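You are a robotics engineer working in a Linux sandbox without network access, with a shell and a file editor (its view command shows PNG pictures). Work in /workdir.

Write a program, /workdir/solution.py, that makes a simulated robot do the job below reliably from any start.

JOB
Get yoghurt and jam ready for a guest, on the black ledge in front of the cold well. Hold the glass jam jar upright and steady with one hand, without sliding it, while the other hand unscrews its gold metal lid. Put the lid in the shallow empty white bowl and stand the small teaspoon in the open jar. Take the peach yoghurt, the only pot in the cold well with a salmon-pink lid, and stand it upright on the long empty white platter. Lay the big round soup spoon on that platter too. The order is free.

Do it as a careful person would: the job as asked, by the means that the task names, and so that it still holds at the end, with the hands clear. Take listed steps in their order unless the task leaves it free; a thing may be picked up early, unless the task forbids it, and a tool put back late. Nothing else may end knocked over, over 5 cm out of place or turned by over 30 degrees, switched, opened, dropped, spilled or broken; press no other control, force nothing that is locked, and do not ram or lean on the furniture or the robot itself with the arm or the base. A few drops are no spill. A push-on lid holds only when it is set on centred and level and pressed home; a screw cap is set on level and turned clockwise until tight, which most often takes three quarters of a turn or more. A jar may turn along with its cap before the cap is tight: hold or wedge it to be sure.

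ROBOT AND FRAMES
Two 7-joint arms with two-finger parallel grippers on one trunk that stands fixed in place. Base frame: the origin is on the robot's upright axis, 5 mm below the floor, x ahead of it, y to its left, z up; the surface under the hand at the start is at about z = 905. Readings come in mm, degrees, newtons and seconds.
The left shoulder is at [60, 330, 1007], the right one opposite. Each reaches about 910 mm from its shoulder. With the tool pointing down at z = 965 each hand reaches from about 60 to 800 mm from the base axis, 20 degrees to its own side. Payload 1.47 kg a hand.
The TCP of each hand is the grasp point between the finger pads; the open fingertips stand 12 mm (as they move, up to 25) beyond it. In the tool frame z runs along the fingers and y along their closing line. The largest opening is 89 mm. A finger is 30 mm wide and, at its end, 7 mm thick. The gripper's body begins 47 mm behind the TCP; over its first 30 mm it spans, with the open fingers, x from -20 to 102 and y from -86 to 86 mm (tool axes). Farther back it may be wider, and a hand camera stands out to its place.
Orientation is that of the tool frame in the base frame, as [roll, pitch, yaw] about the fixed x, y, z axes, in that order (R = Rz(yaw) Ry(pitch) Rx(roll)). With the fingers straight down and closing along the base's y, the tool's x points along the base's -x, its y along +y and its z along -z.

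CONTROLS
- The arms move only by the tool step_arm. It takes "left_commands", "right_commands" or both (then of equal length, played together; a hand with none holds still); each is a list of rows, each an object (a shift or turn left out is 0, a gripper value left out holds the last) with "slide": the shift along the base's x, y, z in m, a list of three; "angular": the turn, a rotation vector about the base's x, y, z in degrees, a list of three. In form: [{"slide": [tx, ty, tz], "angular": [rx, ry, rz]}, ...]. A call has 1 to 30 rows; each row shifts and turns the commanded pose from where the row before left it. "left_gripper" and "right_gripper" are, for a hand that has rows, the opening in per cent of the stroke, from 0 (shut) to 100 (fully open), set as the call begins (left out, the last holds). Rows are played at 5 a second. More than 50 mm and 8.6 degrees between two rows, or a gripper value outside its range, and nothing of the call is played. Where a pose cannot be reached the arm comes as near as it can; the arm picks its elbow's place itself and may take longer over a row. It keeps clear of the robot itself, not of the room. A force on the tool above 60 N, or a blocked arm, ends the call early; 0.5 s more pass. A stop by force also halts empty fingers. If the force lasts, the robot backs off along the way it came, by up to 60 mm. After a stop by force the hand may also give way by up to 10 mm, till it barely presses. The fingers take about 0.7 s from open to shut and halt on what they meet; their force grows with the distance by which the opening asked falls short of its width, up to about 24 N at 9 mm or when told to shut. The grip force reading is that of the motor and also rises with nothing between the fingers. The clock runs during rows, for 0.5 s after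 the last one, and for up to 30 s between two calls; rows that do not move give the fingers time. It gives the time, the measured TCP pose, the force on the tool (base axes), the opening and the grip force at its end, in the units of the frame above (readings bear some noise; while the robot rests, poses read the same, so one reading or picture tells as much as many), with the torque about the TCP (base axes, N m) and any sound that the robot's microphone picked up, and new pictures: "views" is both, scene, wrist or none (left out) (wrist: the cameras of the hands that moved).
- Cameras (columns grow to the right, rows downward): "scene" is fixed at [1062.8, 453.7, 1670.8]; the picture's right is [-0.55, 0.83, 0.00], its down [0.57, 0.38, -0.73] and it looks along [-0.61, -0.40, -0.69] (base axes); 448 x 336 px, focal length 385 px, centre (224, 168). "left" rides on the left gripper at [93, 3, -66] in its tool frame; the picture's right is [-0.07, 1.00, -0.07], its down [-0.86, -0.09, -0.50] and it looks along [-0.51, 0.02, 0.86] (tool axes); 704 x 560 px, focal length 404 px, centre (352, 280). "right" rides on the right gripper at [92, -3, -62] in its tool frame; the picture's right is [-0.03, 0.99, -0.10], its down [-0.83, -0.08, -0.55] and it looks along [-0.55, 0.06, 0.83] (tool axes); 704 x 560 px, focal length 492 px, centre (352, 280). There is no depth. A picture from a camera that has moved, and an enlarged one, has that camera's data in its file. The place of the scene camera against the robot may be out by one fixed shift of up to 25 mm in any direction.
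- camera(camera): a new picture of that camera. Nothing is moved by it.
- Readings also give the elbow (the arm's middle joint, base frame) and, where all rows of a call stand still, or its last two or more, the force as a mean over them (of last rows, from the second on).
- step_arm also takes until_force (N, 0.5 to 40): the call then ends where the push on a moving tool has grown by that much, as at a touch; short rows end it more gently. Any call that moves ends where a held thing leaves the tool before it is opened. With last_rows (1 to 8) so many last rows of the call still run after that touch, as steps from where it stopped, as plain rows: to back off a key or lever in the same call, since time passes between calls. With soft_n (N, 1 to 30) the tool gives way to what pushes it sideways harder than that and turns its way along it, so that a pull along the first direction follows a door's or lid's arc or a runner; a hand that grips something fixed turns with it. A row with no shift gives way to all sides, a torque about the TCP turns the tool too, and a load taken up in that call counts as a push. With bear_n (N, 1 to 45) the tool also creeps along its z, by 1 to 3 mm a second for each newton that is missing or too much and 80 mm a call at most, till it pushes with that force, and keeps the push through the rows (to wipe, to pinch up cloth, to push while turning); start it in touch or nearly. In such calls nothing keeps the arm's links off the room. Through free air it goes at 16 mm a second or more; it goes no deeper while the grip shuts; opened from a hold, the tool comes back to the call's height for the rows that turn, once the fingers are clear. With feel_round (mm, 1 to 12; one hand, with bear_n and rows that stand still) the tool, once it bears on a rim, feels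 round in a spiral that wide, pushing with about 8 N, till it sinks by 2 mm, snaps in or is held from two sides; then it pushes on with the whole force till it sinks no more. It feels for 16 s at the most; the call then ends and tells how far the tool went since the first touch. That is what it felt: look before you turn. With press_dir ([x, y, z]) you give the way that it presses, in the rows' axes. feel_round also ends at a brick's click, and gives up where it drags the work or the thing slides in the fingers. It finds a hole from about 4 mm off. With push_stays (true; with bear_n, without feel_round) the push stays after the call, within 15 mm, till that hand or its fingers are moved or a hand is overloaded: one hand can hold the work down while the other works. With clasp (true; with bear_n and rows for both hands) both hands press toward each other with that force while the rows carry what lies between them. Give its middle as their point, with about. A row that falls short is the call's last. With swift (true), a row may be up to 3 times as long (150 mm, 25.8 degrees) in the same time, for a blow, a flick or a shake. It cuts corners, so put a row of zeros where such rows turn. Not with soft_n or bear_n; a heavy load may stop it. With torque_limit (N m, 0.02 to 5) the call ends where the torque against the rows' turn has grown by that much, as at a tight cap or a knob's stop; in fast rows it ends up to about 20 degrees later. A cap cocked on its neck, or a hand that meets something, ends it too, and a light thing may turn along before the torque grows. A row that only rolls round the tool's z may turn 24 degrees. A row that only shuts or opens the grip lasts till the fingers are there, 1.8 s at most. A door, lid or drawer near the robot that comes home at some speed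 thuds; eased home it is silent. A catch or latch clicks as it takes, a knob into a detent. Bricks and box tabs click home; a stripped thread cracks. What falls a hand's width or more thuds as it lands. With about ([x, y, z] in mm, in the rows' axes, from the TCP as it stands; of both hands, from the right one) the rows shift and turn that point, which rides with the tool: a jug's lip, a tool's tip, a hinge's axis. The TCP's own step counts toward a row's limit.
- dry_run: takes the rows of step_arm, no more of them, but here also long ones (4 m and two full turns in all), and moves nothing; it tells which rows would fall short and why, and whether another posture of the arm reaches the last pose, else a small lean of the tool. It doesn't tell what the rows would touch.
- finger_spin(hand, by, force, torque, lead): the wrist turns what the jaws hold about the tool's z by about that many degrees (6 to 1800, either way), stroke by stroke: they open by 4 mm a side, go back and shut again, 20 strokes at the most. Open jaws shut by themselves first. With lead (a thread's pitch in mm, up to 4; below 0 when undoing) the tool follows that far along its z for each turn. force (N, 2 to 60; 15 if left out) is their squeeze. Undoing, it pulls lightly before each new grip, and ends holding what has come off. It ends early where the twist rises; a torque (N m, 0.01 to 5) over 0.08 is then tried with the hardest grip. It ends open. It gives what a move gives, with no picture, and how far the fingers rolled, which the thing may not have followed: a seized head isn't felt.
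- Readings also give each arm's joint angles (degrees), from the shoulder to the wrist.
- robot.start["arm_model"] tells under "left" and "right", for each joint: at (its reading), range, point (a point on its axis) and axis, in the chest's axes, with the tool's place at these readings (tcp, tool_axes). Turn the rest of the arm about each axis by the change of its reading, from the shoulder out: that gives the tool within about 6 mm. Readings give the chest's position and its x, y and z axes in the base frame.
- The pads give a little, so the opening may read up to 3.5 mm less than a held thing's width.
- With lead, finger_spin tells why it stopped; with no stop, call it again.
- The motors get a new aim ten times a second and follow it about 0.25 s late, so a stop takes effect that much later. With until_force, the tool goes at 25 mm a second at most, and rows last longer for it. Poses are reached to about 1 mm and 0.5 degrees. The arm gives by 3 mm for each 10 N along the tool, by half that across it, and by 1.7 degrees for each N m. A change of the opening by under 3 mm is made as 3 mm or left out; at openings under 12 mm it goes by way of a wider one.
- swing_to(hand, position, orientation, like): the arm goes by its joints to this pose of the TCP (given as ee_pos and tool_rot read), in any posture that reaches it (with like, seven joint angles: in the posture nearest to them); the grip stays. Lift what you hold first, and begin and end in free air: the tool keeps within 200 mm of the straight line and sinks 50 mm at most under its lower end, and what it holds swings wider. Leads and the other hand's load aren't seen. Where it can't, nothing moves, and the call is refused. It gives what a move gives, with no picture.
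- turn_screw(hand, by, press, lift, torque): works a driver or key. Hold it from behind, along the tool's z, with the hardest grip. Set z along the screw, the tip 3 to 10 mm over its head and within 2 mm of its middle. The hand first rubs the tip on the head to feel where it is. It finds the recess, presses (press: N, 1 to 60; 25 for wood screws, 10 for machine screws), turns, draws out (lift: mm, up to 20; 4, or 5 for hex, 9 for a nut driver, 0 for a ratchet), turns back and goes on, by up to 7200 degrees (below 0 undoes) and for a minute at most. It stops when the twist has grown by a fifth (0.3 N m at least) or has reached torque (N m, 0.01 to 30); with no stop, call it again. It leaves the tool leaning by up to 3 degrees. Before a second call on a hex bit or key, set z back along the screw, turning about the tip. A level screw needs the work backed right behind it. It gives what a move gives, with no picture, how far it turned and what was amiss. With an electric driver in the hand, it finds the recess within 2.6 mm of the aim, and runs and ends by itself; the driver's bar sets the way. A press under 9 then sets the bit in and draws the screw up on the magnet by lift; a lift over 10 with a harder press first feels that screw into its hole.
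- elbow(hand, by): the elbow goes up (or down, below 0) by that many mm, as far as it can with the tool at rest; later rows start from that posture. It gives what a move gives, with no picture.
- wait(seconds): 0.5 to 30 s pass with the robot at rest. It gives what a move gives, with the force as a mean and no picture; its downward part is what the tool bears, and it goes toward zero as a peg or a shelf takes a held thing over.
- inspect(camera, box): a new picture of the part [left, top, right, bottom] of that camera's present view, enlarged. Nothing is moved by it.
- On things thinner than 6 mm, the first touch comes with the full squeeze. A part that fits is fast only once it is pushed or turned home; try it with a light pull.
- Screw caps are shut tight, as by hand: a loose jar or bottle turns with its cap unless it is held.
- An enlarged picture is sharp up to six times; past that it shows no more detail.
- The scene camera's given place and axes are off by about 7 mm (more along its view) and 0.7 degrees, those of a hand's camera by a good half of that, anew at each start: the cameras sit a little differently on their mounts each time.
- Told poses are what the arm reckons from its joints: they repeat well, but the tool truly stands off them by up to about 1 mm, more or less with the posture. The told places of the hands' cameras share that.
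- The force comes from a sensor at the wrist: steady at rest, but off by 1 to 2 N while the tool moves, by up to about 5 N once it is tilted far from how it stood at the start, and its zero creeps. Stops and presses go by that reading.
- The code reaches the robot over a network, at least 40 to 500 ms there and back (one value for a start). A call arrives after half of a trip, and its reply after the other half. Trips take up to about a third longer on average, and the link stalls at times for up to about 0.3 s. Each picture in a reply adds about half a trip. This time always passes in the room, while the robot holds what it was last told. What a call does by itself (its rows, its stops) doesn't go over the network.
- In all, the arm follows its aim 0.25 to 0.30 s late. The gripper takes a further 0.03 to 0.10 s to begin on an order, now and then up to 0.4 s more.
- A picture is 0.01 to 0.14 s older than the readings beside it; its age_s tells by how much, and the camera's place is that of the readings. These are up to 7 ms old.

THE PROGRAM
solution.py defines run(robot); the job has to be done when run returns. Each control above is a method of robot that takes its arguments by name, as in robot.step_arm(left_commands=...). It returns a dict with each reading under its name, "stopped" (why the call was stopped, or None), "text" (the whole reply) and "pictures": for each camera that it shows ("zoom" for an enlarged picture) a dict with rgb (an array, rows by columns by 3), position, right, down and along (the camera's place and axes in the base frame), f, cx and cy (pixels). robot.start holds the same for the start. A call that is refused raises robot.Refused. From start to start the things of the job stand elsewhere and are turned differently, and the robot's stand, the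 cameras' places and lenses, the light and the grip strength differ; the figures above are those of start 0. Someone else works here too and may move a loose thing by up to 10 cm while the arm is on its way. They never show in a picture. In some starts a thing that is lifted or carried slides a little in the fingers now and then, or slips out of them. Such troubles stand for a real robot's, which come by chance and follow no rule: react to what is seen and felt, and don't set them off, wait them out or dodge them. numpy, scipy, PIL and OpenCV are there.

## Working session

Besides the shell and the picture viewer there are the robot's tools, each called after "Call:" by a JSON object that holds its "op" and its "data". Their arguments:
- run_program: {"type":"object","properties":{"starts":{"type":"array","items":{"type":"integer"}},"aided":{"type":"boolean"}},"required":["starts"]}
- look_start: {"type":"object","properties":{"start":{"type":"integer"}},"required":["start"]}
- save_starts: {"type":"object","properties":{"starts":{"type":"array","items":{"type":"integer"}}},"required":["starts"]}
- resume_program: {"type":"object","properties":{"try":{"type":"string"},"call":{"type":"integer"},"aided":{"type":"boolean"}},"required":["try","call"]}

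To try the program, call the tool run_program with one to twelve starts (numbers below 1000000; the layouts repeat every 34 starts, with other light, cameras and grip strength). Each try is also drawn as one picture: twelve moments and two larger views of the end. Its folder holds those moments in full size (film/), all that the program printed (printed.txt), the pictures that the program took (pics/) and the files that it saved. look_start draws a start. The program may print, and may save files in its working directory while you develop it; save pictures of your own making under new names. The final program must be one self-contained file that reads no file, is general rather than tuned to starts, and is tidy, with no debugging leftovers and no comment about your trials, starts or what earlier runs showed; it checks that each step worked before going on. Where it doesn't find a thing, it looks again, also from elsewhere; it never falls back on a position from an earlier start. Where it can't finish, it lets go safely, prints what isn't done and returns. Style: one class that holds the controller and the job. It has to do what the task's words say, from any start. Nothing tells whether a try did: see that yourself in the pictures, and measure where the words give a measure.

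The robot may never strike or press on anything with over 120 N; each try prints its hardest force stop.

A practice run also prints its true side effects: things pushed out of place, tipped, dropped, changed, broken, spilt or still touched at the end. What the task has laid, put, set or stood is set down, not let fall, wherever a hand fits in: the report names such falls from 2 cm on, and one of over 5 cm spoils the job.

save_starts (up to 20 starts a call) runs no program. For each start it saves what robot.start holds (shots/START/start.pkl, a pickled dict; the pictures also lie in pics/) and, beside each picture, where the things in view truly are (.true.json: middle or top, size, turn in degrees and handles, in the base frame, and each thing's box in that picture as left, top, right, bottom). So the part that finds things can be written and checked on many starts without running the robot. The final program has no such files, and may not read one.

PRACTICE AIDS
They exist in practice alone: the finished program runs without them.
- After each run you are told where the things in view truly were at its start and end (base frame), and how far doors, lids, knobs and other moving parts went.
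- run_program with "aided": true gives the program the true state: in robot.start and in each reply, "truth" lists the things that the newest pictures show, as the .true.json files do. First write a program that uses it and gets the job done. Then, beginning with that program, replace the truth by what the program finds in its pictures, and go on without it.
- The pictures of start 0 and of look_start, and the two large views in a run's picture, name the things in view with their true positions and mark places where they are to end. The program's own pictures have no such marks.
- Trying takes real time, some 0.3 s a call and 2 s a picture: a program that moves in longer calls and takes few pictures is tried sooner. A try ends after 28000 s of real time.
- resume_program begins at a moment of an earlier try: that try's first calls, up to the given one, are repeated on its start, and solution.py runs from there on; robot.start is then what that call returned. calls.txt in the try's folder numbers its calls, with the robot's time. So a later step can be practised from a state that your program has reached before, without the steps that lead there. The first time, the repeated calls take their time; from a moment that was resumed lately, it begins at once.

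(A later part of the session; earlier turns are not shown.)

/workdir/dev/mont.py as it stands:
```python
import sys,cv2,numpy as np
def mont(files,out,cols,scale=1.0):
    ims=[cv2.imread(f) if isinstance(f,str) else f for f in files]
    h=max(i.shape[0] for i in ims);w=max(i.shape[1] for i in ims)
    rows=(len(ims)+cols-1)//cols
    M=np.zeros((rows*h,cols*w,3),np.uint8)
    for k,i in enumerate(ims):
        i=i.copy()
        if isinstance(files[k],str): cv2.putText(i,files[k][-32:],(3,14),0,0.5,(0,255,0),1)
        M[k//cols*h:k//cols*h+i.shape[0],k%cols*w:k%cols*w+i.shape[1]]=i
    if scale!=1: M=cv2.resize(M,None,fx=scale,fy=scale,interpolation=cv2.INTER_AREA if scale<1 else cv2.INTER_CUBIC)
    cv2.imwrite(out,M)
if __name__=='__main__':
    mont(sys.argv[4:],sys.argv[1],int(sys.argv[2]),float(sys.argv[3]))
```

```bash
cd /workdir && cat src/d_job.py
```

```text
    def view(self, hand, picture):
        """A hand's picture, its camera corrected and the robot's own parts masked out."""
        view = make_view(picture, hand)
        view["pose"] = corrected(view["told"], self.mount_error[hand])
        position, rot = self.pose(hand)
        balls = self.tool_balls(hand)
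        balls = balls[balls[:, 2] > -70]
        view = hide_balls(view, position + balls[:, :3] @ rot.T, balls[:, 3] + 5)
        other = OTHER[hand]
        centres, radii = arm_balls(self.arms[other], self.joints(other), self.tool_balls(other))
        return hide_balls(view, centres[0], radii + 5)

    def past_jar(self, views, name):
        """The views without the parts in which the jar may hide this thing."""
        if name in ("jar", "lid") or "jar" not in self.room:
            return views
        return [hide_balls(view, self.places["jar"].foot + np.outer([25, 55, 85], UP), [38] * 3) for view in views]

    def snapshot(self, hand):
        self.state = self.robot.wait(seconds=0.5)
        return self.view(hand, self.robot.camera(camera=hand)["pictures"][hand])

    def look(self, hand, point, distance, heading, lean):
        """A list with the view of a point from about that direction; empty if the arm can't get there."""
        for aside, (more_lean, farther) in product((0, -50 * SIDE[hand]), ((0, 0), (12, 0), (24, -30), (30, 100))):
            pose = self.view_pose(hand, point, distance + farther, heading + aside, lean + more_lean)
            wrist = backed(pose, 250)[0]
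            if (wrist[0] > 130 and self.stretch(hand, wrist) > 100 and self.hand_gap([pose], STROKE) > 30
                    and self.travel(hand, self.posture(hand, [pose])[0])):
                return [self.snapshot(hand)]
        return []

    def look_around(self, point, directions=((-40, 50), (0, 10), (40, 50))):
        """Views of a point by a free hand, each from so far aside and with such a lean."""
        hand = OTHER[self.held.hand] if self.held else self.hands_for(point, point)[0]
        if not self.held:
            self.park(OTHER[hand])
        heading = self.bearing(hand, point)
        return [view for aside, lean in directions for view in self.look(hand, point, 350, heading + aside, lean)]

    def sweep(self, spread=0.0):
        """Views of the whole ledge and of the well, their directions varied by about the spread."""
        stops = {"left": [(450, 90, -10, 22), (740, 170, -30, 45), (450, 310, -25, 30), (450, 520, 30, 22)],
                 "right": [(450, -110, 10, 22), (740, -200, 30, 45), (740, -340, -15, 35), (450, -330, 25, 30),
                           (450, -540, -30, 22)]}
        hands, views = [hand for hand in SIDE if not self.holds(hand)], []
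        self.park(hands[-1])
        for hand in hands:
            for x, y, *direction in stops[hand]:
                point = np.array([x, y, self.table - 80 * (x > 700)])
                views += self.look(hand, point, 400, *(direction + spread * self.random.normal(size=2)))
            self.park(hand)
        return views

    # ------------------------------------------------------------------------ where things are

    def survey(self):
        views = [self.snapshot(hand) for hand in SIDE] + self.sweep()
        self.mount_error, self.table = calibrate(views, self.table)
        for view in views:
            view["pose"] = corrected(view["told"], self.mount_error[view["hand"]])
        log("CAL", self.table, self.mount_error)
        self.find_counter(views)
        for name in ("lid", "platter", "bowl", "pot", "soup spoon", "teaspoon"):
            self.find(name, views)

    def find_counter(self, views):
        """Find where the stone, which is dark in all views, ends: at the ledge's front and rear and beside the well."""
        grid = plane((200, -600), (1000, 600), self.table, 2)
        light = np.fmax.reduce([sample(view, "light", grid) for view in views])
        slopes = np.nan_to_num(np.dstack(np.gradient(np.clip(light / np.nanpercentile(light, 15), 1.2, 1.6))))
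        heading, rear = best_line(slopes, grid, np.arange(-15, 15, 0.25), 480, 720)
        front = -best_line(slopes, grid, [heading + 180], 260 - rear, 320 - rear)[1]
        behind = grid @ toward(heading) > rear
        well_end = best_line(slopes[behind], grid[behind], [heading + 90], -560, -200)[1]
        ahead, left = toward(heading)[:2], toward(heading + 90)[:2]
        self.room = {
            "ledge": Block(ahead * (front + rear) / 2, heading, ((rear - front) / 2, 2000), 0, self.table),
            "counter": Block(ahead * (rear + 400) + left * (well_end - 800), heading, (400, 800), 0, self.table + 20),
            "well": Block(ahead * (rear + 400), heading, (400, 2000), 0, self.table - 45)}
        log("COUNTER", heading, front, rear, well_end)

    def candidates(self, name, views, near):
        """The places at which the views may show a thing."""
        places, clear = [], self.past_jar(views, name)
        aslant = name in SPOONS and name in self.fallen
        for level in LEVELS[name] + (16, 28) * aslant:
            ground, count = ("well", 12) if level < 0 else ("ledge", 3)
            corners = ((550, -600), (1100, 600)) if level < 0 else ((200, -720), (720, 720))
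            if near is not None:
                corners = near[:2] - 180, near[:2] + 180
            places += search(clear, SHAPES[name], self.table + level, *corners, self.room[ground], count)
        if name == "pot":
            places = self.sort_out_pots(places, clear)
        if aslant:
            places = [propped(clear, place) for place in places]
        if name in SPOONS and SPOONS[name] in self.room:
            places = [place for place in places if overlap(place, self.places[SPOONS[name]]) < 0.3]
        if name == "teaspoon" and "jar" in self.room and not self.jar_is_shut():
            leans = [Place(shape, self.places["jar"].foot, yaw, 1.0, 0.0)
                     for shape in STANDING for yaw in range(0, 360, 4)]
            places.append(refine(views, max(leans, key=lambda place: fit_score(views, place))))
        return places

    def find(self, name, views, near=None):
        """Search the views for a thing, everywhere or near a point, and note it. Tells whether it was found."""
        def appeal(place):
            expected = near is not None and np.linalg.norm(place.foot - near) < (90 if name in self.fallen else 10)
            return place.score + 0.1 * (expected or stands(place))

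        places = self.candidates(name, views, near) if views else []
        log("FIND", name, len(views), [(p.foot.round().tolist(), round(p.yaw), round(p.score, 2)) for p in places])
        places = [place for place in places if appeal(place) > LEAST_SCORE[name]]
        if places:
            self.note(name, max(places, key=appeal))
        return bool(places)

    def sort_out_pots(self, places, views):
        """Give a list with the one pot whose lid is salmon pink, if there is one; the others become obstacles."""
        pots, hues = [], []
        for place in sorted(places, key=lambda place: place.score):
            clear = [view for view in views if fit_score([view], place) > LEAST_SCORE["pot"]]
            if not clear:
                continue
            pot = refine(clear, place)
            log("POTS", pot.foot.round(), round(pot.score, 2), [round(lid_hue(view, pot)) for view in clear])
            if pot.foot[2] < self.table - 50:
                self.forget_pots_at(pot.foot, 15)
                self.room[f"pot at {pot.foot}"] = Block(pot.foot[:2], 0, 35.5, 35.5, pot.foot[2] + 66, 0.15)
            if pot.score > 0.6:
                pots.append(pot)
                hues.append(np.median([lid_hue(view, pot) for view in clear]))
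        hue = min(hues, key=lambda hue: abs(hue - SALMON), default=180)
        if not abs(hue - SALMON) < 15 or sum(abs(other - hue) < 8 for other in hues) > 1:
            return []
        pink = pots[hues.index(hue)]
        self.forget_pots_at(pink.foot, 66)
        return [pink]

    def forget_pots_at(self, point, within):
        self.room = {name: block for name, block in self.room.items()
                     if not (name.startswith("pot at") and np.linalg.norm(block.xy - point[:2]) < within)}

    def note(self, name, place):
        long, wide, corner, height = (84, 84, 42, 138) if stands(place) else BULK[name]
        self.places[name] = place
        self.room[name] = Block(place.foot[:2], place.yaw, (long / 2, wide / 2), corner, place.foot[2] + height)
        self.lost.discard(name)
        log("NOTE", name, place.foot.round(1), round(place.yaw, 1), round(place.scale, 3), round(place.score, 2))
        if name == "lid" and self.jar_is_shut():
            self.note("jar", place._replace(shape=SHAPES["jar"], foot=at(place.foot, self.table)))

    def jar_is_shut(self):
        return "lid" in self.room and self.places["lid"].foot[2] > self.table + 70

    def confirm(self, name, view):
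        """Check, as far as a view shows it, that a thing is in its place, and make that place more exact."""
        old, (view,) = self.places[name], self.past_jar([view], name)
        new, seen = refine([view], old), share_seen(view, old)
        log("CONFIRM", name, (new.foot - old.foot).round(1), round(new.yaw - old.yaw, 1), round(fit_along([view], new).mean() / (seen + 1e-6), 2), "seen", round(seen, 2))
        if np.linalg.norm(new.foot - old.foot) > 7:
            new = old
        if fit_along([view], new).mean() > seen * (0.38 if old.shape.brighter else 0.8 * LEAST_SCORE[name]):
            if seen > 0.6:
                self.note(name, new)
        elif seen > 0.3 and name not in self.hard_to_see:
            self.lost.add(name)
            raise RuntimeError(f"the {name} isn't where it was")

    def locate(self, name):
        """If a thing is lost, look for it around its last place, and then everywhere."""
        if name not in self.lost:
            return
        old = self.places.get(name)
        if old and self.find(name, self.look_around(laid_out(old)[0].mean(0)), old.foot):
            if np.linalg.norm(self.places[name].foot - old.foot) < 3:
                self.hard_to_see.add(name)
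        elif not self.find(name, self.sweep(spread=12)):
            raise RuntimeError(f"the {name} is not to be seen")

    def is_served(self, name):
        home = HOME[name]
        if name not in self.room or name in self.fallen or {name, home} & self.lost:
            return False
        if home == "jar":
            return stands(self.places[name])
        return plan_distance(self.room[home], laid_out(self.places[name])[0]).max() < -5

    # ------------------------------------------------------------------------ taking things

    def hands_for(self, source, goal):
        """The hands, first the one that is better placed to take a thing from here to there."""
        return sorted(SIDE, key=lambda hand: max(1.3 * self.stretch(hand, source), self.stretch(hand, goal)))

    def best_grasp(self, hand, grasps):
        """Of grasps (pose, worth), the one that suits the arm best, with the posture in which it hovers over it."""
        best, choice = -np.inf, None
        grasps = [(pose, worth + self.whim()) for pose, worth in grasps]
        for pose, worth in sorted(grasps, key=lambda grasp: -grasp[1])[:60]:
            hover = backed(pose, 100)
            if worth + 30 > best and self.hand_gap([hover], STROKE) > 3:
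                joints, merit = self.posture(hand, [hover, pose, (at(pose[0], self.table + 110), pose[1])])
                if merit + worth > best:
                    best, choice = merit + worth, (pose, joints)
        return choice

    def approach(self, name, grasps, opening):
        """Hover over the best of a hand's grasps and look again. Gives the hand and that grasp, if any."""
        old = self.places[name]
        hands = self.hands_for(old.foot, self.places[HOME[name]].foot)
        for hand in sorted(hands, key=lambda hand: self.dead_ends.count((name, hand)) // 2):
            self.park(OTHER[hand])
            choice = self.best_grasp(hand, grasps(hand))
            if choice and self.travel(hand, choice[1]):
                break
        else:
            return None, None
        position, rot = choice[0]
        log("GRASP", name, hand, position.round(1), round(heading_of(rot[:, 0])), round(np.degrees(np.arcsin(rot[2, 0]))), (rot.T @ (old.foot + BULK[name][3] * UP - position)).round())
        self.grip(hand, STROKE)
        self.confirm(name, self.snapshot(hand))
        self.grip(hand, opening)
        new = self.places[name]
        twist = turn((new.yaw - old.yaw) * UP * bool(new.shape.period))
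        return hand, (new.foot + twist @ (position - old.foot), twist @ rot)

    def reach_in(self, hand, name, pose):
        """Advance gently along the fingers to the pose."""
        position, rot = pose
        self.ways_out.append((hand, self.command[hand]))
        back = (position - self.command[hand][0]) @ rot[:, 2]
        self.move(hand, [backed(pose, 0.8 * back), pose], step=5, settle=1, until_force=4)
        if np.linalg.norm(self.pose(hand)[0] - position) > 4:
            self.lost.add(name)
            raise RuntimeError(f"the {hand} hand met something on its way to the {name}")

    def feel_down(self, hand, name, pose, lowest, highest):
        """Sink until something bears the hand or its load; that is due between two heights over the pose."""
        position, rot = pose
        self.ways_out.append((hand, self.command[hand]))
        self.move(hand, [(at(position, self.command[hand][0][2]), rot)])
        for height, step in ((22, 5), (5, 2.5), (lowest, 1)):
            stop = position + height * UP
            if self.command[hand][0][2] > stop[2] and not self.move(hand, [(stop, rot)], step=step, until_force=3):
                break
        log("FELT", name, round(self.pose(hand)[0][2] - position[2], 1))
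        if self.pose(hand)[0][2] > position[2] + highest:
            self.lost.add(name)
            raise RuntimeError(f"the {hand} hand met something on its way to the {name}")

    def close_on(self, hand, name, widest=STROKE):
        """Shut the fingers, and check by their opening that they hold this thing and nothing else."""
        if self.grip(hand, 0) > widest or not self.grips(hand, name):
            self.lost.add(name)
            raise RuntimeError(f"the {hand} hand got no clean hold of the {name}")

    def take_up(self, hand, name):
        """From now on the thing rides with the hand."""
        place, (position, rot) = self.places[name], self.pose(hand)
        foot, axes, balls = rot.T @ (place.foot - position), rot.T @ axes_of(place), load_balls(name)
        foot[1] = 0  # the fingers centre what they take
        balls[:, :3] = foot + balls[:, :3] @ axes.T
        self.held = Held(name, hand, foot, axes, balls)
        self.ways_out.pop()
        del self.room[name]

    def dishes_under(self, point):
        return [dish for dish in ("platter", "bowl")
< truncated lines 269-403 >
... opening)
        self.held = None
        self.fallen.discard(name)
        self.hard_to_see.discard(name)
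        self.note(name, place)
        self.ways_out[-1] = hand, backed(self.command[hand], 80)
        self.back_out()
        if stands(place):
            self.lost.add(name)
        else:
            self.confirm(name, self.snapshot(hand))

    def put_aside(self):
        """Set the held thing down on a free part of the ledge, where either hand can take it anew."""
        name = self.held.name
        spots = plane((300, -500), (620, 500), self.table, 30).reshape(-1, 3)
        spots = spots[plan_distance(self.room["ledge"], spots) < -20 - BULK[name][0] / 2]
        space = np.min([plan_distance(block, spots) for block in self.room.values() if block.top > self.table + 5], 0)
        far = np.max([self.stretch(hand, spots) for hand in SIDE], 0)
        worth = 0.5 * np.minimum(space, 30 + BULK[name][0]) - np.maximum(far - 540, 0) ** 2 / 400
        if self.jar_is_shut():
            worth += np.minimum(plan_distance(self.room["jar"], spots), 240)
        worth[space < BULK[name][0] / 2 + 15] = -np.inf
        goals = [(self.pose_for(spots[k], turn(yaw * UP)), worth[k])
                 for k in np.argsort(-worth)[:8] for yaw in range(0, 360, 45) if np.isfinite(worth[k])]
        opening = min(self.opening(self.held.hand) + 20, STROKE)
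        self.park(OTHER[self.held.hand])
        pose = self.carry(goals, opening, "ledge")
        if pose is None:
            raise RuntimeError(f"there is no place to put the {name} down")
        self.set_down(pose, opening, "ledge")

    def let_go(self):
        """Lower what is still held, wherever that is, until it rests, and leave it there."""
        if self.check_hold():
            hand, name = self.held.hand, self.held.name
            self.shift(hand, (self.table - 130 - self.pose(hand)[0][2]) * UP, step=5, until_force=3)
            self.places[name] = self.held_place()
            self.held = None
            self.lost.add(name)
            self.grip(hand, self.opening(hand) + 20)
            self.move(hand, [backed(self.command[hand], 100)], step=10)

    def deliver(self, poses, wider, watcher=None):
        """Bring the held thing home at one of these tool poses, or else put it aside."""
        hand, home = self.held.hand, HOME[self.held.name]
        opening = min(self.opening(hand) + wider, STROKE)
        if watcher is None:
            self.park(OTHER[hand])
        pose = self.carry([(pose, 0) for pose in poses], opening, home)
        if pose is None:
            self.dead_ends += [(self.held.name, hand)] * (2 if self.stretch(hand, self.places[home].foot) > 600 else 1)
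            self.put_aside()
        else:
            self.set_down(pose, opening, home, watcher or hand)

    # ------------------------------------------------------------------------ the job

    def platter_spot(self, along, across):
        """A spot on the platter's floor, so far from its middle toward the right shoulder."""
        platter = self.places["platter"]
        spot, shoulder = platter.foot.copy(), self.arms["right"]["point"][1] - platter.foot
        for distance, axis in ((along, toward(platter.yaw)), (across, toward(platter.yaw + 90))):
            spot += distance * axis * np.sign(axis @ shoulder)
        return at(spot, self.table + 4)

    def serve_soup_spoon(self):
        if not self.held:
            spots = [(along, heading, -abs(along - 8) / 2) for along in (20, 8, -10, -30, -55) for heading in (0, 180)]
            self.take_spoon("soup spoon", spots)
        yaw = self.places["platter"].yaw
        self.deliver([self.pose_for(self.platter_spot(-35, 15), turn((yaw + flip + skew) * UP))
                      for flip in (0, 180) for skew in (-15, 0, 15)], 20)

    def plan_jar(self):
        """Which hand holds the jar, the heading of both hands, and the postures from which they close in."""
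        jar, options = self.places["jar"].foot, []
        for holder, heading in product(SIDE, range(-180, 180, 6)):
            turner = OTHER[holder]
            hold, on_lid = self.jar_grasps(heading)
            outside = backed(hold, 75)
            way_in = [(outside[0] + 70 * UP, hold[1]), outside, hold]
            strokes = [(on_lid[0] + 45 * UP, on_lid[1]), *((on_lid[0], aim(heading + k)) for k in (0, -40, 40))]
            gap = self.hand_gap(subdivide(way_in[0], way_in[1:], 15, 90), STROKE, ("jar", "lid", "ledge"))
            if gap < 4 or abs(wrap(heading - self.bearing(holder, jar))) > 130:
                continue
            joints, merit = self.posture(holder, way_in)
            top_joints, top_merit = (None, 0) if joints is None else self.posture(turner, strokes)
            if top_joints is None:
                continue
            (mine, my_radii), (theirs, their_radii) = (
                arm_balls(self.arms[hand], [posture, *self.track(hand, posture, way)[0]], np.zeros((0, 4)))
                for hand, posture, way in ((holder, joints, way_in), (turner, top_joints, strokes[:2])))
            apart = min((cdist(a, b) - my_radii[:, None] - their_radii).min() for a, b in product(mine, theirs))
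            if apart > 22:
                worth = merit + top_merit + min(gap, 25) + 0.2 * min(apart, 120) + self.whim()
                worth += 25 * (self.stretch(turner, self.places["bowl"].foot) < 640)
                options.append((worth, holder, heading, joints, top_joints))
        log("JARPLAN", len(options), [(round(o[0]), o[1], o[2]) for o in sorted(options, key=lambda o: -o[0])[:3]] or [(0, "-", 0)])
        return max(options, key=lambda option: option[0])[1:] if options else None

    def jar_grasps(self, heading):
        """The poses of the hand that holds the jar from the side and of the one that turns its lid."""
        return ((self.places["jar"].foot + 52 * UP - 6 * toward(heading), aim(heading, 80)),
                (self.places["lid"].foot + fingertip(61) * UP, aim(heading)))

    def open_jar(self):
        for hand in SIDE:
            self.park(hand)
        plan = self.plan_jar()
        if plan is None:
            if "teaspoon" in self.room and plan_distance(self.room["jar"], self.places["teaspoon"].foot) < 220:
                self.take_teaspoon()
            raise RuntimeError("there is no room yet to hold the jar")
        holder, heading, joints, top_joints = plan
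        turner = OTHER[holder]
        if not (self.travel(holder, joints) and self.shift(holder, -70 * UP, step=5, until_force=4)
                and self.travel(turner, top_joints)):
            self.lost.add("lid")
            raise RuntimeError("the hands didn't get to the jar")
        self.confirm("lid", self.snapshot(turner))
        self.reach_in(holder, "lid", self.jar_grasps(heading)[0])
        self.confirm("lid", self.snapshot(turner))
        self.close_on(holder, "jar")
        self.reach_in(turner, "lid", self.jar_grasps(heading)[1])
        self.unscrew(holder, turner)
        position, rot = self.command[turner]
        self.places["lid"] = self.places["lid"]._replace(foot=position - fingertip(61) * UP)
        self.take_up(turner, "lid")
        self.shift(turner, 25 * UP, step=4)
        self.back_out()

    def unscrew(self, holder, turner):
        """Turn the lid anticlockwise, stroke by stroke and yielding sideways, until it follows a light pull."""
        position, rot = self.command[turner]
        for _ in range(12):
            self.grip(turner, 73)
            self.move(turner, [(position, turn(-40 * UP) @ rot)], settle=2)
            unloaded = self.force(turner)
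            self.close_on(turner, "lid")
            for angle, pace, rise in ((-32, 2, 0.1), (40, 8, 0.65)):
                position = position + at(np.clip(0.4 * (self.force(turner) - unloaded), -1, 1), rise)
                if not self.move(turner, [(position, turn(angle * UP) @ rot)], angle=pace, settle=2):
                    raise RuntimeError("the lid doesn't turn")
            if not self.grips(holder, "jar"):
                raise RuntimeError("the jar isn't held any more")
            for pull in (3.5, 5.5, 9):
                self.move(turner, [(position + pull * UP, turn(40 * UP) @ rot)], step=1.2, settle=3)
                if self.force(turner)[2] < unloaded[2] - 1.5:
                    break
            else:
                return
            self.move(turner, [(position, turn(40 * UP) @ rot)], step=2)
        raise RuntimeError("the lid doesn't come off")

    def serve_lid(self):
        if self.jar_is_shut():
            self.open_jar()
        elif not (self.held or self.take_flat("lid", [(0, heading, 0) for heading in range(0, 360, 30)], 60)):
            raise RuntimeError("no hand has a way to the lid")
        if not self.check_hold():
            return
        floor = at(self.places["bowl"].foot, self.table + 10)
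        self.deliver([self.pose_for(floor, turn(yaw * UP)) for yaw in range(0, 360, 30)], 6)

    def pot_grasps(self, hand):
        """Grasps of the pot, best under its rim, that clear its neighbours; a leaning hand reaches farther."""
        foot, grasps = self.places["pot"].foot, []
        needed_lean = (self.stretch(hand, np.array([foot, self.platter_spot(92, 0)])) - 640) / 4.3
        for swing, lean, aside, depth in product(range(-100, 101, 4), (0, 10, 17, 24, 30), (0, 3, 6, 9), (29, 10)):
            rot = aim(self.bearing(hand, foot) + swing, lean)
            position = foot + 66 * UP + rot @ [-aside - lean / 6, 0, depth]
            way = [backed((position, rot), distance) for distance in range(0, 60, 8)]
            gap = self.room_gap(np.array([p - position + foot + 56 * UP for p, _ in way]), 30, ("pot", "well"))
            for opening in (STROKE, 66):
                gap = gap > 0 and min(gap, self.hand_gap(way, opening, ("pot", "well")))
            if gap > 0:
                worth = 8 * min(gap, 4) + 3 * depth - 0.5 * lean - 0.25 * aside ** 2 + 30 * np.sum(lean > needed_lean)
                grasps.append((way[0], worth))
        return grasps

    def serve_yoghurt(self):
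        if not self.held:
            hand, pose = self.approach("pot", self.pot_grasps, STROKE)
            if hand is None:
                self.lost.add("pot")
                raise RuntimeError("no hand has a way to the pot")
            self.reach_in(hand, "pot", pose)
            self.confirm("pot", self.snapshot(hand))
            self.close_on(hand, "pot")
            self.take_up(hand, "pot")
            self.move(hand, [backed(pose, 56)], step=6)
        self.deliver([self.pose_for(self.platter_spot(92, 0), turn(yaw * UP)) for yaw in range(0, 360, 15)], 30)

    def take_teaspoon(self):
        self.locate("teaspoon")
        spots = [(along, heading, worth + heading / 6) for along, worth in ((-48, 90), (-56, 60), (-15, 0), (5, 0))
                 for heading in (0, 180)]
        self.take_spoon("teaspoon", spots)

    def stand_anew(self):
        """Take the teaspoon that has fallen into the jar by its handle, lift it, and stand it there by hand."""
        place = self.places["teaspoon"]
        handle = place.foot + 28 * toward(place.yaw) + 136 * UP
        grasps = [((handle, aim(place.yaw + flip)), 0) for flip in (0, 180)]
        hand, pose = self.approach("teaspoon", lambda hand: grasps, 40)
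        if hand is None:
            raise RuntimeError("no hand has a way to the teaspoon")
        self.reach_in(hand, "teaspoon", pose)
        self.close_on(hand, "teaspoon")
        self.take_up(hand, "teaspoon")
        self.shift(hand, 30 * UP, step=4)
        self.set_down(pose, 40, "jar")

    def serve_teaspoon(self):
        if not self.held and stands(self.places["teaspoon"]):
            return self.stand_anew()
        if not self.held:
            self.take_teaspoon()
        watcher, poses = OTHER[self.held.hand], []
        jar = self.places["jar"].foot
        for view in self.look(watcher, jar + 100 * UP, 330, self.bearing(watcher, jar), 75):
            self.confirm("jar", view)
        balls = hand_balls(10)
        for heading in range(0, 360, 10):
            axes = turn(heading * UP) @ turn([0, -77, 0]) @ turn(180 * UP)
            tip = self.places["jar"].foot + 3 * UP - 13 * toward(heading)
            position, rot = self.pose_for(tip - axes @ [70, 0, 13], axes)
            rise = max(rise_over(self.room["jar"], position + balls[:, :3] @ rot.T, balls[:, 3] + 4).max(), 0)
            if rise < 13:
                poses.append((position + rise * UP, rot))
        self.deliver(poses, 40, watcher)

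    def serve(self, name, step):
        """Carry out a step until its thing is home, recovering from whatever goes wrong."""
        self.setbacks = 0
        for _ in range(10):
            try:
                if self.held and self.held.name != name:
                    self.put_aside()
                self.locate(HOME[name])
                self.locate(name)
                if self.is_served(name):
                    return
                step()
            except (RuntimeError, self.robot.Refused) as trouble:
                print(trouble)
                log("TROUBLE", trouble)
                self.setbacks += 1
                self.check_hold()
                self.back_out()
                if self.setbacks > 4:
                    break
        self.let_go()

    def look_over(self):
        """Find the served things anew where they belong."""
        for home in ("jar", "bowl", "platter"):
            served = [name for name in HOME if HOME[name] == home and self.is_served(name)]
            if served:
                views = self.look_around(laid_out(self.places[home])[0].mean(0))
                self.find(home, views, self.places[home].foot)
                self.lost |= {name for name in served if not self.find(name, views, self.places[name].foot)}

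    def serve_all(self):
        steps = {"soup spoon": self.serve_soup_spoon, "lid": self.serve_lid,
                 "pot": self.serve_yoghurt, "teaspoon": self.serve_teaspoon}
        self.survey()
        for _ in range(2):
            for name, step in steps.items():
                if name != "teaspoon" or not self.jar_is_shut():
                    self.serve(name, step)
            self.look_over()
            if all(self.is_served(name) for name in steps):
                return

    def withdraw(self):
        """Leave both hands empty and out of the way."""
        self.back_out()
        self.let_go()
        for hand in 2 * sorted(SIDE, key=lambda hand: -self.pose(hand)[0][2]):
            self.park(hand)

    def run(self):
        for stage in (self.serve_all, self.withdraw):
            try:
                stage()
            except Exception as trouble:
                print(f"giving up: {trouble!r}")
        undone = [name for name in HOME if not self.is_served(name)]
        for name in undone:
            print(f"not done: the {name} hasn't been brought to the {HOME[name]}")
        if not undone:
            print("all is served")
```

```bash
cd /workdir && sed -n 262,408p src/d_job.py
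```

```text
        balls[:, :3] = foot + balls[:, :3] @ axes.T
        self.held = Held(name, hand, foot, axes, balls)
        self.ways_out.pop()
        del self.room[name]

    def dishes_under(self, point):
        return [dish for dish in ("platter", "bowl")
                if dish in self.room and plan_distance(self.room[dish], point) < -10]

    def take_flat(self, name, spots, width, space=5):
        """Take a low thing, the fingertips on what it lies on, and draw it so far clear of the dishes.

        Spots are (mm along the thing, heading to it, worth). A thin handle is held best by fingers that lean
        toward its end. Tells whether a hand had a way to any of the spots.
        """
        place, opening, grasps = self.places[name], width + 14, []
        for (along, heading, worth), lean, aside in product(spots, (0, -12, 12, -28, 28), (0, -4, 4)):
            rot, spot = aim(place.yaw + heading, lean), place.foot + along * place.scale * axes_of(place)[:, 0]
            pose = spot - rot @ [-lean / 3, aside, fingertip(opening)] + (15 - abs(lean) / 3) * abs(rot[2, 0]) * UP, rot
            gap = self.hand_gap([pose], opening, (name, "ledge", *self.dishes_under(spot)))
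            on_rim = sum(max(plan_distance(self.room[dish], spot) + 35, 0) for dish in self.dishes_under(spot))
            if width == HANDLE:
                worth += 400 * min(-rot[:, 2] @ toward(place.yaw), 0.2)
            if gap > -2 and plan_distance(self.room["ledge"], spot) < -5:
                grasps.append((pose, worth + 8 * min(gap, 5) - 1.5 * abs(lean) - 4 * abs(aside) - 4 * on_rim))
        hand, pose = self.approach(name, lambda hand: grasps, opening)
        if hand is None:
            return False
        self.feel_down(hand, name, pose, -12 if place.foot[2] < self.table + 13 else self.whim() / 6 - 2, 10)
        self.shift(hand, max(fingertip(width) - fingertip(opening), 0.3) * UP)
        self.confirm(name, self.snapshot(hand))
        self.close_on(hand, name, width + 6)
        self.take_up(hand, name)
        if place.foot[2] < self.table + 6 and not self.dishes_under(place.foot):
            dishes = [self.room[dish] for dish in ("platter", "bowl", "jar") if dish in self.room]
            self.shift(hand, way_clear(laid_out(self.held_place())[0], dishes, space) + 2 * UP, step=4)
        return True

    def take_spoon(self, name, spots):
        """Take a spoon by its handle. If that lies too close to something, draw the spoon out by its scoop."""
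        if self.take_flat(name, spots, HANDLE):
            return
        long, wide = BULK[name][:2]
        if self.take_flat(name, [(long / 2 - 23, heading, 0) for heading in (0, 180)], wide, space=32):
            self.set_down(self.command[self.held.hand], wide + 14, "ledge")
        raise RuntimeError(f"no hand had a way to the handle of the {name}")

    def check_hold(self):
        """If the held thing is gone from the fingers, count it as fallen and lost. Tells whether it is held."""
        if self.held and not self.grips(self.held.hand, self.held.name):
            name, place = self.held.name, self.held_place()
            print(f"the {name} slipped out of the {self.held.hand} hand")
            log("SLIPPED", name, place.foot.round())
            self.places[name] = place._replace(foot=at(place.foot, self.table))
            self.held = None
            self.lost.add(name)
            self.fallen.add(name)
        return self.held is not None

    def back_out(self):
        """Withdraw the hands that have reached in; one that carries nothing lets go first."""
        while self.ways_out:
            hand, pose = self.ways_out.pop()
            if not self.holds(hand) and self.state[hand + "_grasp_force"] > 5:
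                self.grip(hand, self.opening(hand) + 18)
            self.move(hand, [pose], step=10)

    # ------------------------------------------------------------------------ carrying and setting down

    def held_place(self):
        name, (position, rot) = self.held.name, self.pose(self.held.hand)
        return self.places[name]._replace(shape=SHAPES[name], foot=position + rot @ self.held.foot,
                                          yaw=heading_of(rot @ self.held.axes[:, 0]))

    def pose_for(self, foot, axes):
        """The tool pose that gives the held thing this foot and these axes."""
        rot = axes @ self.held.axes.T
        return foot - rot @ self.held.foot, rot

    def carry_way(self, goal, yaw):
        """A short, low way along the ledge to just over the goal; the hand turns by yaw while it points down most."""
        (p0, r0), (p1, r1) = self.command[self.held.hand], goal
        shares, balls = np.linspace(0, 1, 20), self.tool_balls(self.held.hand)
        tilt, radii = turn_between(r0, turn(-yaw * UP) @ r1), balls[:, 3] + 22
        split = (abs(yaw) + 0.1) / (abs(yaw) + np.linalg.norm(tilt) + 0.2)
        spans = ([0, split], [split, 1]) if r0[2, 2] < r1[2, 2] else ([1 - split, 1], [0, 1 - split])
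        turned, tipped = (np.interp(shares, span, [0, 1]) for span in spans)
        rots = turn(np.outer(turned, yaw * UP)) @ turn(np.outer(tipped, tilt)) @ r0
        bend = np.outer(4 * shares * (1 - shares), toward(heading_of(p1 - p0) + 90))
        ways = []
        for bulge in (0, -60, 60, -120, 120):
            points = (p0 + np.outer(shares, p1 - p0) + bulge * bend) * [1, 1, 0]
            length = 50 + np.linalg.norm(np.diff(points, axis=0), axis=1).sum()
            centres = points[:, None] + balls[:, :3] @ rots.transpose(0, 2, 1)
            z = np.max([self.table + radii - centres[..., 2],
                        *(rise_over(block, centres, radii) for block in self.room.values())], axis=(0, 2))
            z[[0, -1]] = np.maximum(z[[0, -1]], [p0[2], p1[2]])
            z = ndimage.maximum_filter1d(np.minimum(np.maximum.accumulate(z), np.maximum.accumulate(z[::-1])[::-1]), 3)
            brink = np.interp(plan_distance(self.room["ledge"], points + rots @ self.held.foot), [-110, -20], [0, 250])
            ways.append((length * np.mean(z - self.table + brink), points + np.outer(z, UP)))
        return list(zip(min(ways, key=lambda way: way[0])[1], rots))

    def carry(self, goals, opening, onto):
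        """Carry the held thing over the best of the goals (pose, worth) and give that; None if none is in reach."""
        hand, name = self.held.hand, self.held.name
        trips = []
        for goal, worth in goals:
            yaw = wrap(heading_of(goal[1][:, 1]) - heading_of(self.command[hand][1][:, 1]))
            if self.hand_gap([goal, backed(goal, 80)], opening, ("ledge", onto)) > 8:
                trips += [(worth - abs(angle) / 12 + self.whim(), goal, angle)
                          for angle in (yaw, yaw - np.copysign(360, yaw)) if abs(angle) < 290]
        options = []
        for worth, goal, yaw in sorted(trips, key=lambda trip: -trip[0])[:80]:
            if sum(option[0] > worth + 20 for option in options) < 3:
                way = self.carry_way(goal, yaw)
                stops = [self.command[hand], *way[:-1:3], way[-1], goal, backed(goal, 80)]
                joints, comfort = (rows[0] for rows in self.track(hand, self.joints(hand), stops))
                if comfort > 0:
                    options.append((worth + min(comfort, 25) - self.oddness(hand, joints, goal), goal, way))
        for _, goal, way in sorted(options, key=lambda option: -option[0])[:8]:
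            if self.in_reach(hand, [*way, goal, backed(goal, 80)]):
                log("CARRY", name, hand, len(options), goal[0].round(), round(heading_of(goal[1][:, 0])), "top", round(max(p[2] for p, r in way) - self.table))
                for leg, step in ((way[:1], 7), (way[1:], 28)):
                    if not (self.move(hand, leg, step=step, angle=7, settle=1) and self.check_hold()):
                        raise RuntimeError(f"the {name} didn't get to the {onto}")
                return goal
        return None

    def set_down(self, pose, opening, onto, watcher=None):
        """Lower the held thing until it rests, let go, back away and look at it. The watcher keeps the goal in view."""
        hand, name = self.held.hand, self.held.name
        if watcher:
            self.confirm(onto, self.snapshot(watcher))
        self.feel_down(hand, onto, pose, *((1, 25) if onto == "jar" else (-12, 45 if name in SPOONS else 25)))
        if watcher:
            self.confirm(onto, self.snapshot(watcher))
        if not self.check_hold():
            raise RuntimeError(f"the {name} wasn't set down")
        place = self.held_place()
        if onto == "jar":
            place = Place(STANDING[0], self.places["jar"].foot, place.yaw + 180, 1.0, 0.0)
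        self.grip(hand, opening)
        self.held = None
        self.fallen.discard(name)
        self.hard_to_see.discard(name)
        self.note(name, place)
        self.ways_out[-1] = hand, backed(self.command[hand], 80)
```

```bash
cd /workdir && R=runs/041_start186/pics; python3 dev/mont.py /tmp/m.png 4 0.6 $R/226_right.png $R/230_right.png $R/239_right.png $R/248_right.png $R/257_right.png $R/262_right.png $R/268_right.png $R/273_right.png $R/278_right.png $R/219_right.png $R/212_right.png $R/207_right.png; sed -n 200,275p runs/041_start186/calls.txt | cut -c1-100 | grep -n -i camera
```

```text
5:204 313.6 s camera
13:212 325.7 s camera
22:221 336.8 s camera
27:226 342.6 s camera
32:231 348.8 s camera
37:236 355.8 s camera
42:241 361.2 s camera
49:248 371.0 s camera
54:253 376.6 s camera
59:258 382.5 s camera
68:267 395.0 s camera
73:272 400.6 s camera
```

View /tmp/m.png

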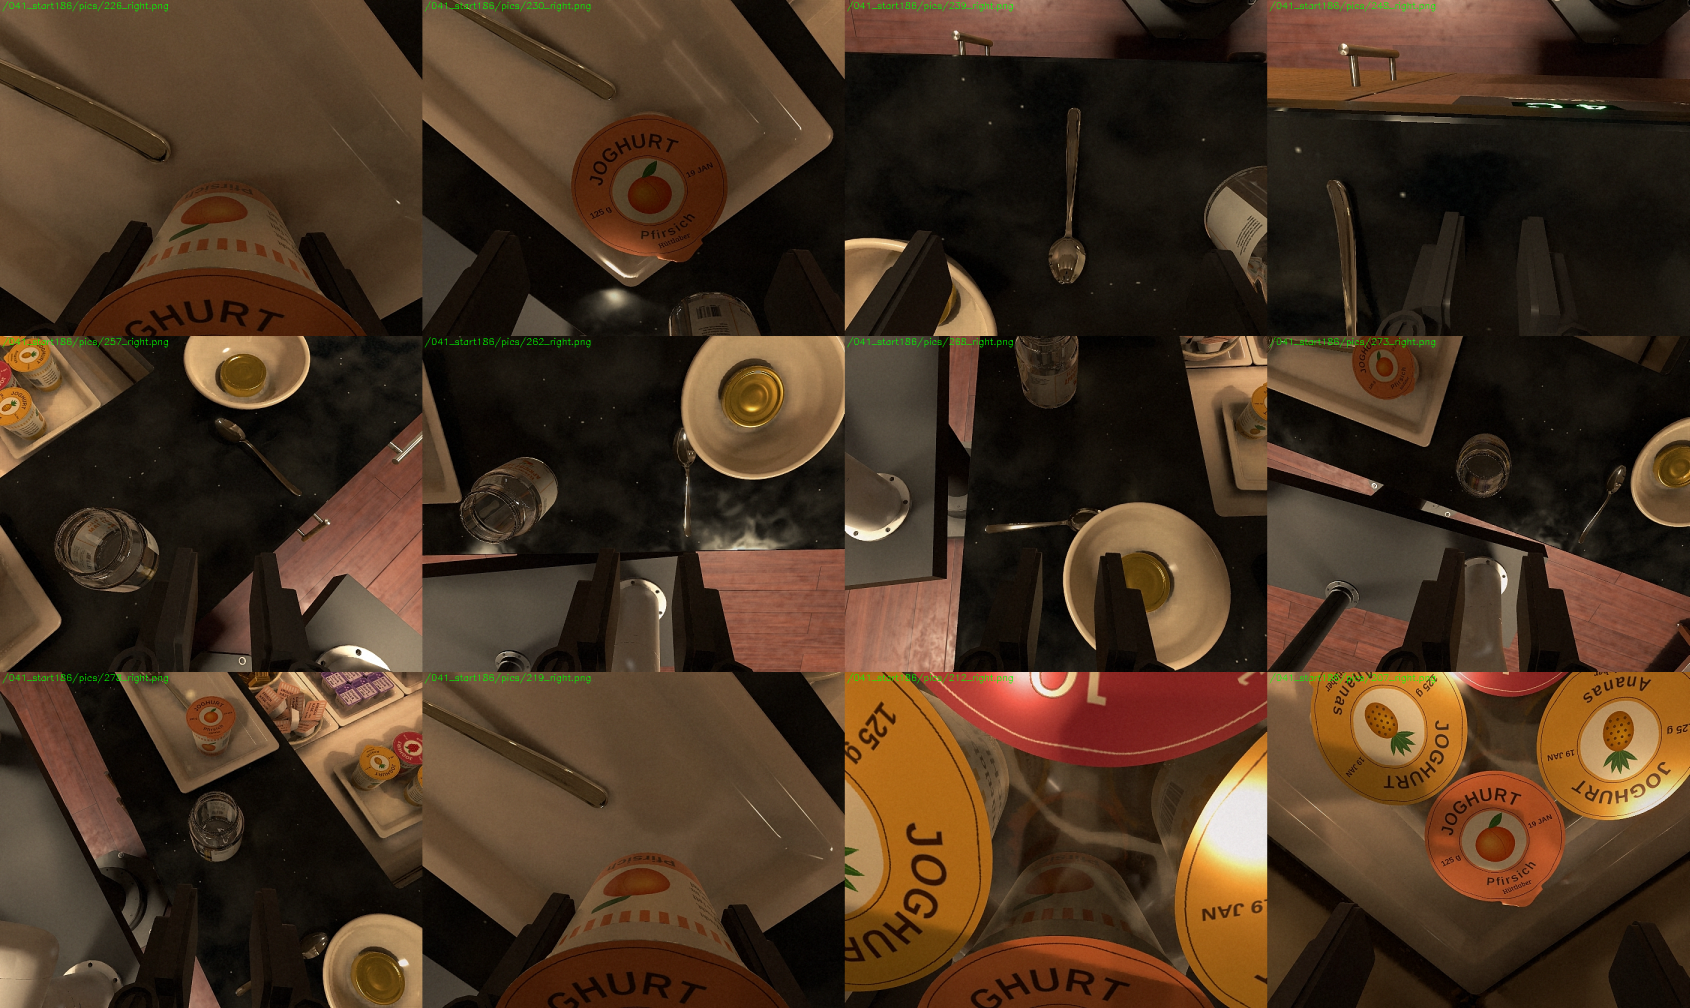

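```bash
cd /workdir && cat src/b_vision.py; cat dev/lab.py
```

```text
# ---------------------------------------------------------------------------- pictures

def make_view(picture, hand):
    """A picture with its camera; 'told' is the camera's pose before any correction."""
    told = np.array(picture["position"], float), np.array([picture[k] for k in ("right", "down", "along")]).T
    rgb = np.asarray(picture["rgb"], np.float32)
    return {"hand": hand, "told": told, "pose": told, "f": picture["f"],
            "centre": np.array([picture["cx"], picture["cy"]]) - 0.5, "free": np.ones(rgb.shape[:2], np.uint8),
            "rgb": rgb, "light": 0.25 * np.sqrt(rgb.mean(-1) + 4),
            "warmth": cv2.GaussianBlur(1.5 * np.log((rgb[..., 0] + 16) / (rgb[..., 1:].min(-1) + 16)), (0, 0), 0.8)}


def corrected(pose, error):
    """A camera's pose after a shift and a turn along its own axes."""
    return pose[0] + pose[1] @ error[:3], pose[1] @ turn(error[3:])


def project(view, points):
    local = (points - view["pose"][0]) @ view["pose"][1]
    return view["centre"] + view["f"] * local[..., :2] / np.maximum(local[..., 2:], 1.0)


def sight_lines(view, pixels, rot):
    local = np.column_stack([(pixels - view["centre"]) / view["f"], np.ones(len(pixels))])
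    return local / np.linalg.norm(local, axis=1, keepdims=True) @ rot.T


def hide_balls(view, centres, radii):
    """The view without the pixels that these balls cover."""
    free, depths = view["free"].copy(), (centres - view["pose"][0]) @ view["pose"][1][:, 2]
    for pixel, depth, radius in zip(project(view, centres), depths, radii):
        if depth > radius + 15:
            cv2.circle(free, tuple(pixel.astype(int).tolist()), int(view["f"] * radius / depth), 0, -1)
    return dict(view, free=free)


def sample(view, layer, points):
    """A layer of a picture at a grid of points in the room; NaN where the view doesn't show them."""
    pixels = project(view, points).astype(np.float32)
    values = cv2.remap(view[layer], pixels, None, cv2.INTER_LINEAR, borderMode=cv2.BORDER_REPLICATE)
    values[cv2.remap(view["free"], pixels, None, cv2.INTER_NEAREST) == 0] = np.nan
    return values


def plane(low, high, z, cell):
    """A level grid of points; rows run along x and columns along y."""
    x, y = np.meshgrid(np.arange(low[0], high[0], cell), np.arange(low[1], high[1], cell), indexing="ij")
    return np.dstack([x, y, np.full(x.shape, z)])


def mean_seen(layers, doubt=0.0):
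    """The mean over views that ignores NaN; doubt draws what few views show toward zero."""
    layers = np.asarray(layers)
    return np.nansum(layers, 0) / (np.isfinite(layers).sum(0) + doubt + 1e-6)


def match_views(views):
    """Features that two views share, as (index, index, pixels, pixels)."""
    sift, matcher = cv2.SIFT_create(1500, contrastThreshold=0.02), cv2.BFMatcher()
    features = []
    for view in views:
        grey = np.clip(255 * (view["rgb"].mean(-1) / 255) ** 0.7, 0, 255).astype(np.uint8)
        points, codes = sift.detectAndCompute(grey, view["free"])
        features.append((np.array([point.pt for point in points]) - 0.25, codes))
    matches = []
    for i, j in combinations([k for k, (pixels, _) in enumerate(features) if len(pixels) > 10], 2):
        pairs = np.array([(a.queryIdx, a.trainIdx) for a, b in matcher.knnMatch(features[i][1], features[j][1], 2)
                          if a.distance < 0.75 * b.distance], int).reshape(-1, 2)
        here, there = features[i][0][pairs[:, 0]], features[j][0][pairs[:, 1]]
        points, miss = cross_lines(views, [view["pose"] for view in views], (i, j, here, there))
        good = np.flatnonzero((np.abs(miss) < 16) & (points[:, 2] > 700) & (points[:, 2] < 1030))
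        if len(good) >= 6:
            good = good[::1 + len(good) // 80]
            matches.append((i, j, here[good], there[good]))
    return matches


def cross_lines(views, poses, match):
    """Where the sight lines of matched features cross, and by how many pixels they miss each other."""
    i, j, here, there = match
    a, b = sight_lines(views[i], here, poses[i][1]), sight_lines(views[j], there, poses[j][1])
    base, normal = poses[j][0] - poses[i][0], np.cross(a, b)
    size = np.linalg.norm(normal, axis=1) + 1e-9
    reach = np.sum(np.cross(base, b) * normal, 1) / size ** 2
    spread = np.hypot(np.linalg.norm(np.cross(base, a), axis=1), np.linalg.norm(np.cross(base, b), axis=1))
    return poses[i][0] + a * reach[:, None], views[i]["f"] * (normal @ base) / (spread + 1e-9)


def on_plane(view, pixels, pose, z):
    lines = sight_lines(view, pixels, pose[1])
    return (pose[0] + lines * (z - pose[0][2]) / np.minimum(lines[:, 2:], -0.01))[:, :2]


def speckles(view):
    """The pixels of the small light grains in the dark stone."""
    fine, ground = (cv2.GaussianBlur(np.log(view["rgb"].mean(-1) + 12), (0, 0), sigma) for sigma in (1.0, 2.5))
    blob = fine - ground
    around = cv2.dilate(fine, cv2.circle(np.zeros((11, 11), np.uint8), (5, 5), 5, 1))
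    peaks = (blob == cv2.dilate(blob, np.ones((7, 7)))) & (fine > around + 0.08) & (around < np.log(110))
    peaks &= ndimage.binary_erosion(view["free"], iterations=3)
    rows, columns = np.nonzero(peaks)
    best = np.argsort(-blob[rows, columns])[:150]
    rows, columns = rows[best], columns[best]

    def vertex(before, after):
        return 0.5 * (before - after) / (before + after - 2 * blob[rows, columns] - 1e-9)

    return np.column_stack([columns + vertex(blob[rows, columns - 1], blob[rows, columns + 1]),
                            rows + vertex(blob[rows - 1, columns], blob[rows + 1, columns])])


def match_speckles(views, grains, poses, z, within):
    """Speckles that two views put on the same spot of the level z, as (index, index, pixels, pixels)."""
    spots = [on_plane(view, pixels, pose, z) for view, pixels, pose in zip(views, grains, poses)]
    matches = []
    for i, j in combinations(range(len(views)), 2):
        here, there = np.nonzero(cdist(spots[i], spots[j]) < within)
        if len(here) >= 3:
            matches.append((i, j, grains[i][here], grains[j][there]))
    return matches


def calibrate(views, rough_level):
    """From overlapping views: how each camera truly sits on its mount, and the height of the ledge."""
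    features, grains = match_views(views), [speckles(view) for view in views]
    mount_play, arm_play = np.array([2.5, 2.5, 4.5, 0.25, 0.25, 0.25]), np.repeat([0.5, 0.06], 3)

    def poses_for(x):
        errors = dict(zip(SIDE, x[1:13].reshape(2, 6) * mount_play))
        return errors, [corrected(view["told"], errors[view["hand"]] + own * arm_play)
                        for view, own in zip(views, x[13:].reshape(-1, 6))]

    def misses(x, shared):
        poses, z = poses_for(x)[1], rough_level + 20 * x[0]
        apart = [on_plane(views[i], here, poses[i], z) - on_plane(views[j], there, poses[j], z)
                 for i, j, here, there in shared]
        return np.concatenate([[0.0], *(cross_lines(views, poses, match)[1] for match in features),
                               *(gap.ravel() for gap in apart)])

    def improved(x, shared, tolerance):
        miss = misses(x, shared)
        slopes = np.array([(misses(x + nudge, shared) - miss) / 0.01 for nudge in 0.01 * np.eye(len(x))])
        weighted = slopes / (tolerance * (1 + (miss / tolerance) ** 2)) ** 2
        return x - np.linalg.solve(weighted @ slopes.T + np.eye(len(x)), weighted @ miss + x)

    x = np.zeros(13 + 6 * len(views))
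    for tolerance in (6, 3, 1.5, 1):
        x = improved(x, [], tolerance)
    poses = poses_for(x)[1]
    x[0] = max(np.arange(-1.5, 1.5, 0.05), key=lambda rise: sum(
        len(match[2]) for match in match_speckles(views, grains, poses, rough_level + 20 * rise, 3)))
    for tolerance in (4, 2, 1, 0.7, 0.7):
        shared = match_speckles(views, grains, poses_for(x)[1], rough_level + 20 * x[0], 2.5 * tolerance)
        x = improved(x, shared, tolerance)
    return poses_for(x)[0], rough_level + 20 * x[0]


import sys,glob,json,re,os,time,pickle
sys.path.insert(0,'/workdir/dev')
for f in sorted(glob.glob('/workdir/src/[ab]*.py')): exec(compile(open(f).read(),f,'exec'))
from vis import loadpic
from mont import mont
np.set_printoptions(suppress=True,precision=1,linewidth=200)
def truth(d):
    s=int(re.search(r'start(\d+)',d).group(1))%34;T={}
    N={'apricot jam jar':'jar','lid':'lid','teaspoon':'tea','peach yoghurt pot':'pot','spare platter':'platter','soup spoon':'soup','spare bowl':'bowl'}
    for c in ('scene','left','right'):
        for t in json.load(open(f'/workdir/shots/{s}/pics/000_{c}.true.json'))['things']:
            if 'centre' in t and t['name'] in N: T[N[t['name']]]=t
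    return T
def loadviews(d,n=11):
    V=[]
    for f in sorted(glob.glob(d+'/pics/*.png'),key=lambda f:(int(os.path.basename(f).split('_')[0]),f)):
        if 'scene' in f or '/000_' in f: continue
        v=make_view(loadpic(f),'left' if 'left' in f else 'right');v['file']=f
        A=np.array([[0,1,0],[-.85,0,-.527],[-.527,0,.85]]).T
        R=v['told'][1]@A.T;p=v['told'][0]-R@[92,0,-64]
        b=hand_balls(89);b=b[b[:,0]<50]
        v=hide_balls(v,p+b[:,:3]@R.T,b[:,3]+12)
        V.append(v)
        if len(V)==n: break
    return V
def calibrated(d):
    V=loadviews(d)
    if not os.path.exists(d+'/cal.pkl'):
        pickle.dump(calibrate(V,902),open(d+'/cal.pkl','wb'))
    e,z,n=pickle.load(open(d+'/cal.pkl','rb'))
    for v in V: v['pose']=corrected(v['told'],e[v['hand']])
    return V,e,n,z
def show(a,lo=None,hi=None):
    a=np.nan_to_num(a)
    if lo is not None: a=(a-lo)/(hi-lo)*255
    a=np.clip(a,0,255).astype(np.uint8)
    return np.ascontiguousarray(np.dstack([a]*3) if a.ndim==2 else a[...,::-1])
def pic(d,n):
    f=glob.glob(f'{d}/pics/{n:03d}_*.png')[0];V,e,_,z=calibrated(d) if not os.path.exists(d+'/cal.pkl') else (None,pickle.load(open(d+'/cal.pkl','rb'))[0],0,0)
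    v=make_view(loadpic(f),'left' if 'left' in f else 'right');v['pose']=corrected(v['told'],e[v['hand']]);v['file']=f
    return v
def crop(v,p,mm,size=500,pts=(),gamma=0.6):
    c=project(v,np.array(p,float));r=v['f']*mm/np.linalg.norm(p-v['pose'][0]);s=size/2/r
    M=np.array([[s,0,size/2-s*c[0]],[0,s,size/2-s*c[1]]])
    im=show(255*(np.clip(cv2.warpAffine(v['rgb'],M,(size,size),flags=cv2.INTER_CUBIC),0,255)/255)**gamma)
    for P,col in zip(pts,[(0,0,255),(0,255,0),(255,0,0),(0,255,255),(255,0,255),(255,255,0)]*3):
        for q in project(v,P): cv2.circle(im,tuple((M@[*q,1]).round().astype(int).tolist()),1,col,-1)
    return im
def finds(d,name,nv=3):
    """views used by each FIND of that name"""
    out=[];files=[f for f in sorted(glob.glob(d+'/pics/*.png'),key=lambda f:int(os.path.basename(f).split('_')[0])) if '/000_' not in f];k=0
    for l in open(d+'/log.txt'):
        if re.match(r'\d+ \S*snapshot',l) and "camera" in l: k+=1
        if l.startswith(f'FIND {name} {nv} '): out.append([int(os.path.basename(f).split('_')[0]) for f in files[k-nv:k]])
    return out
```

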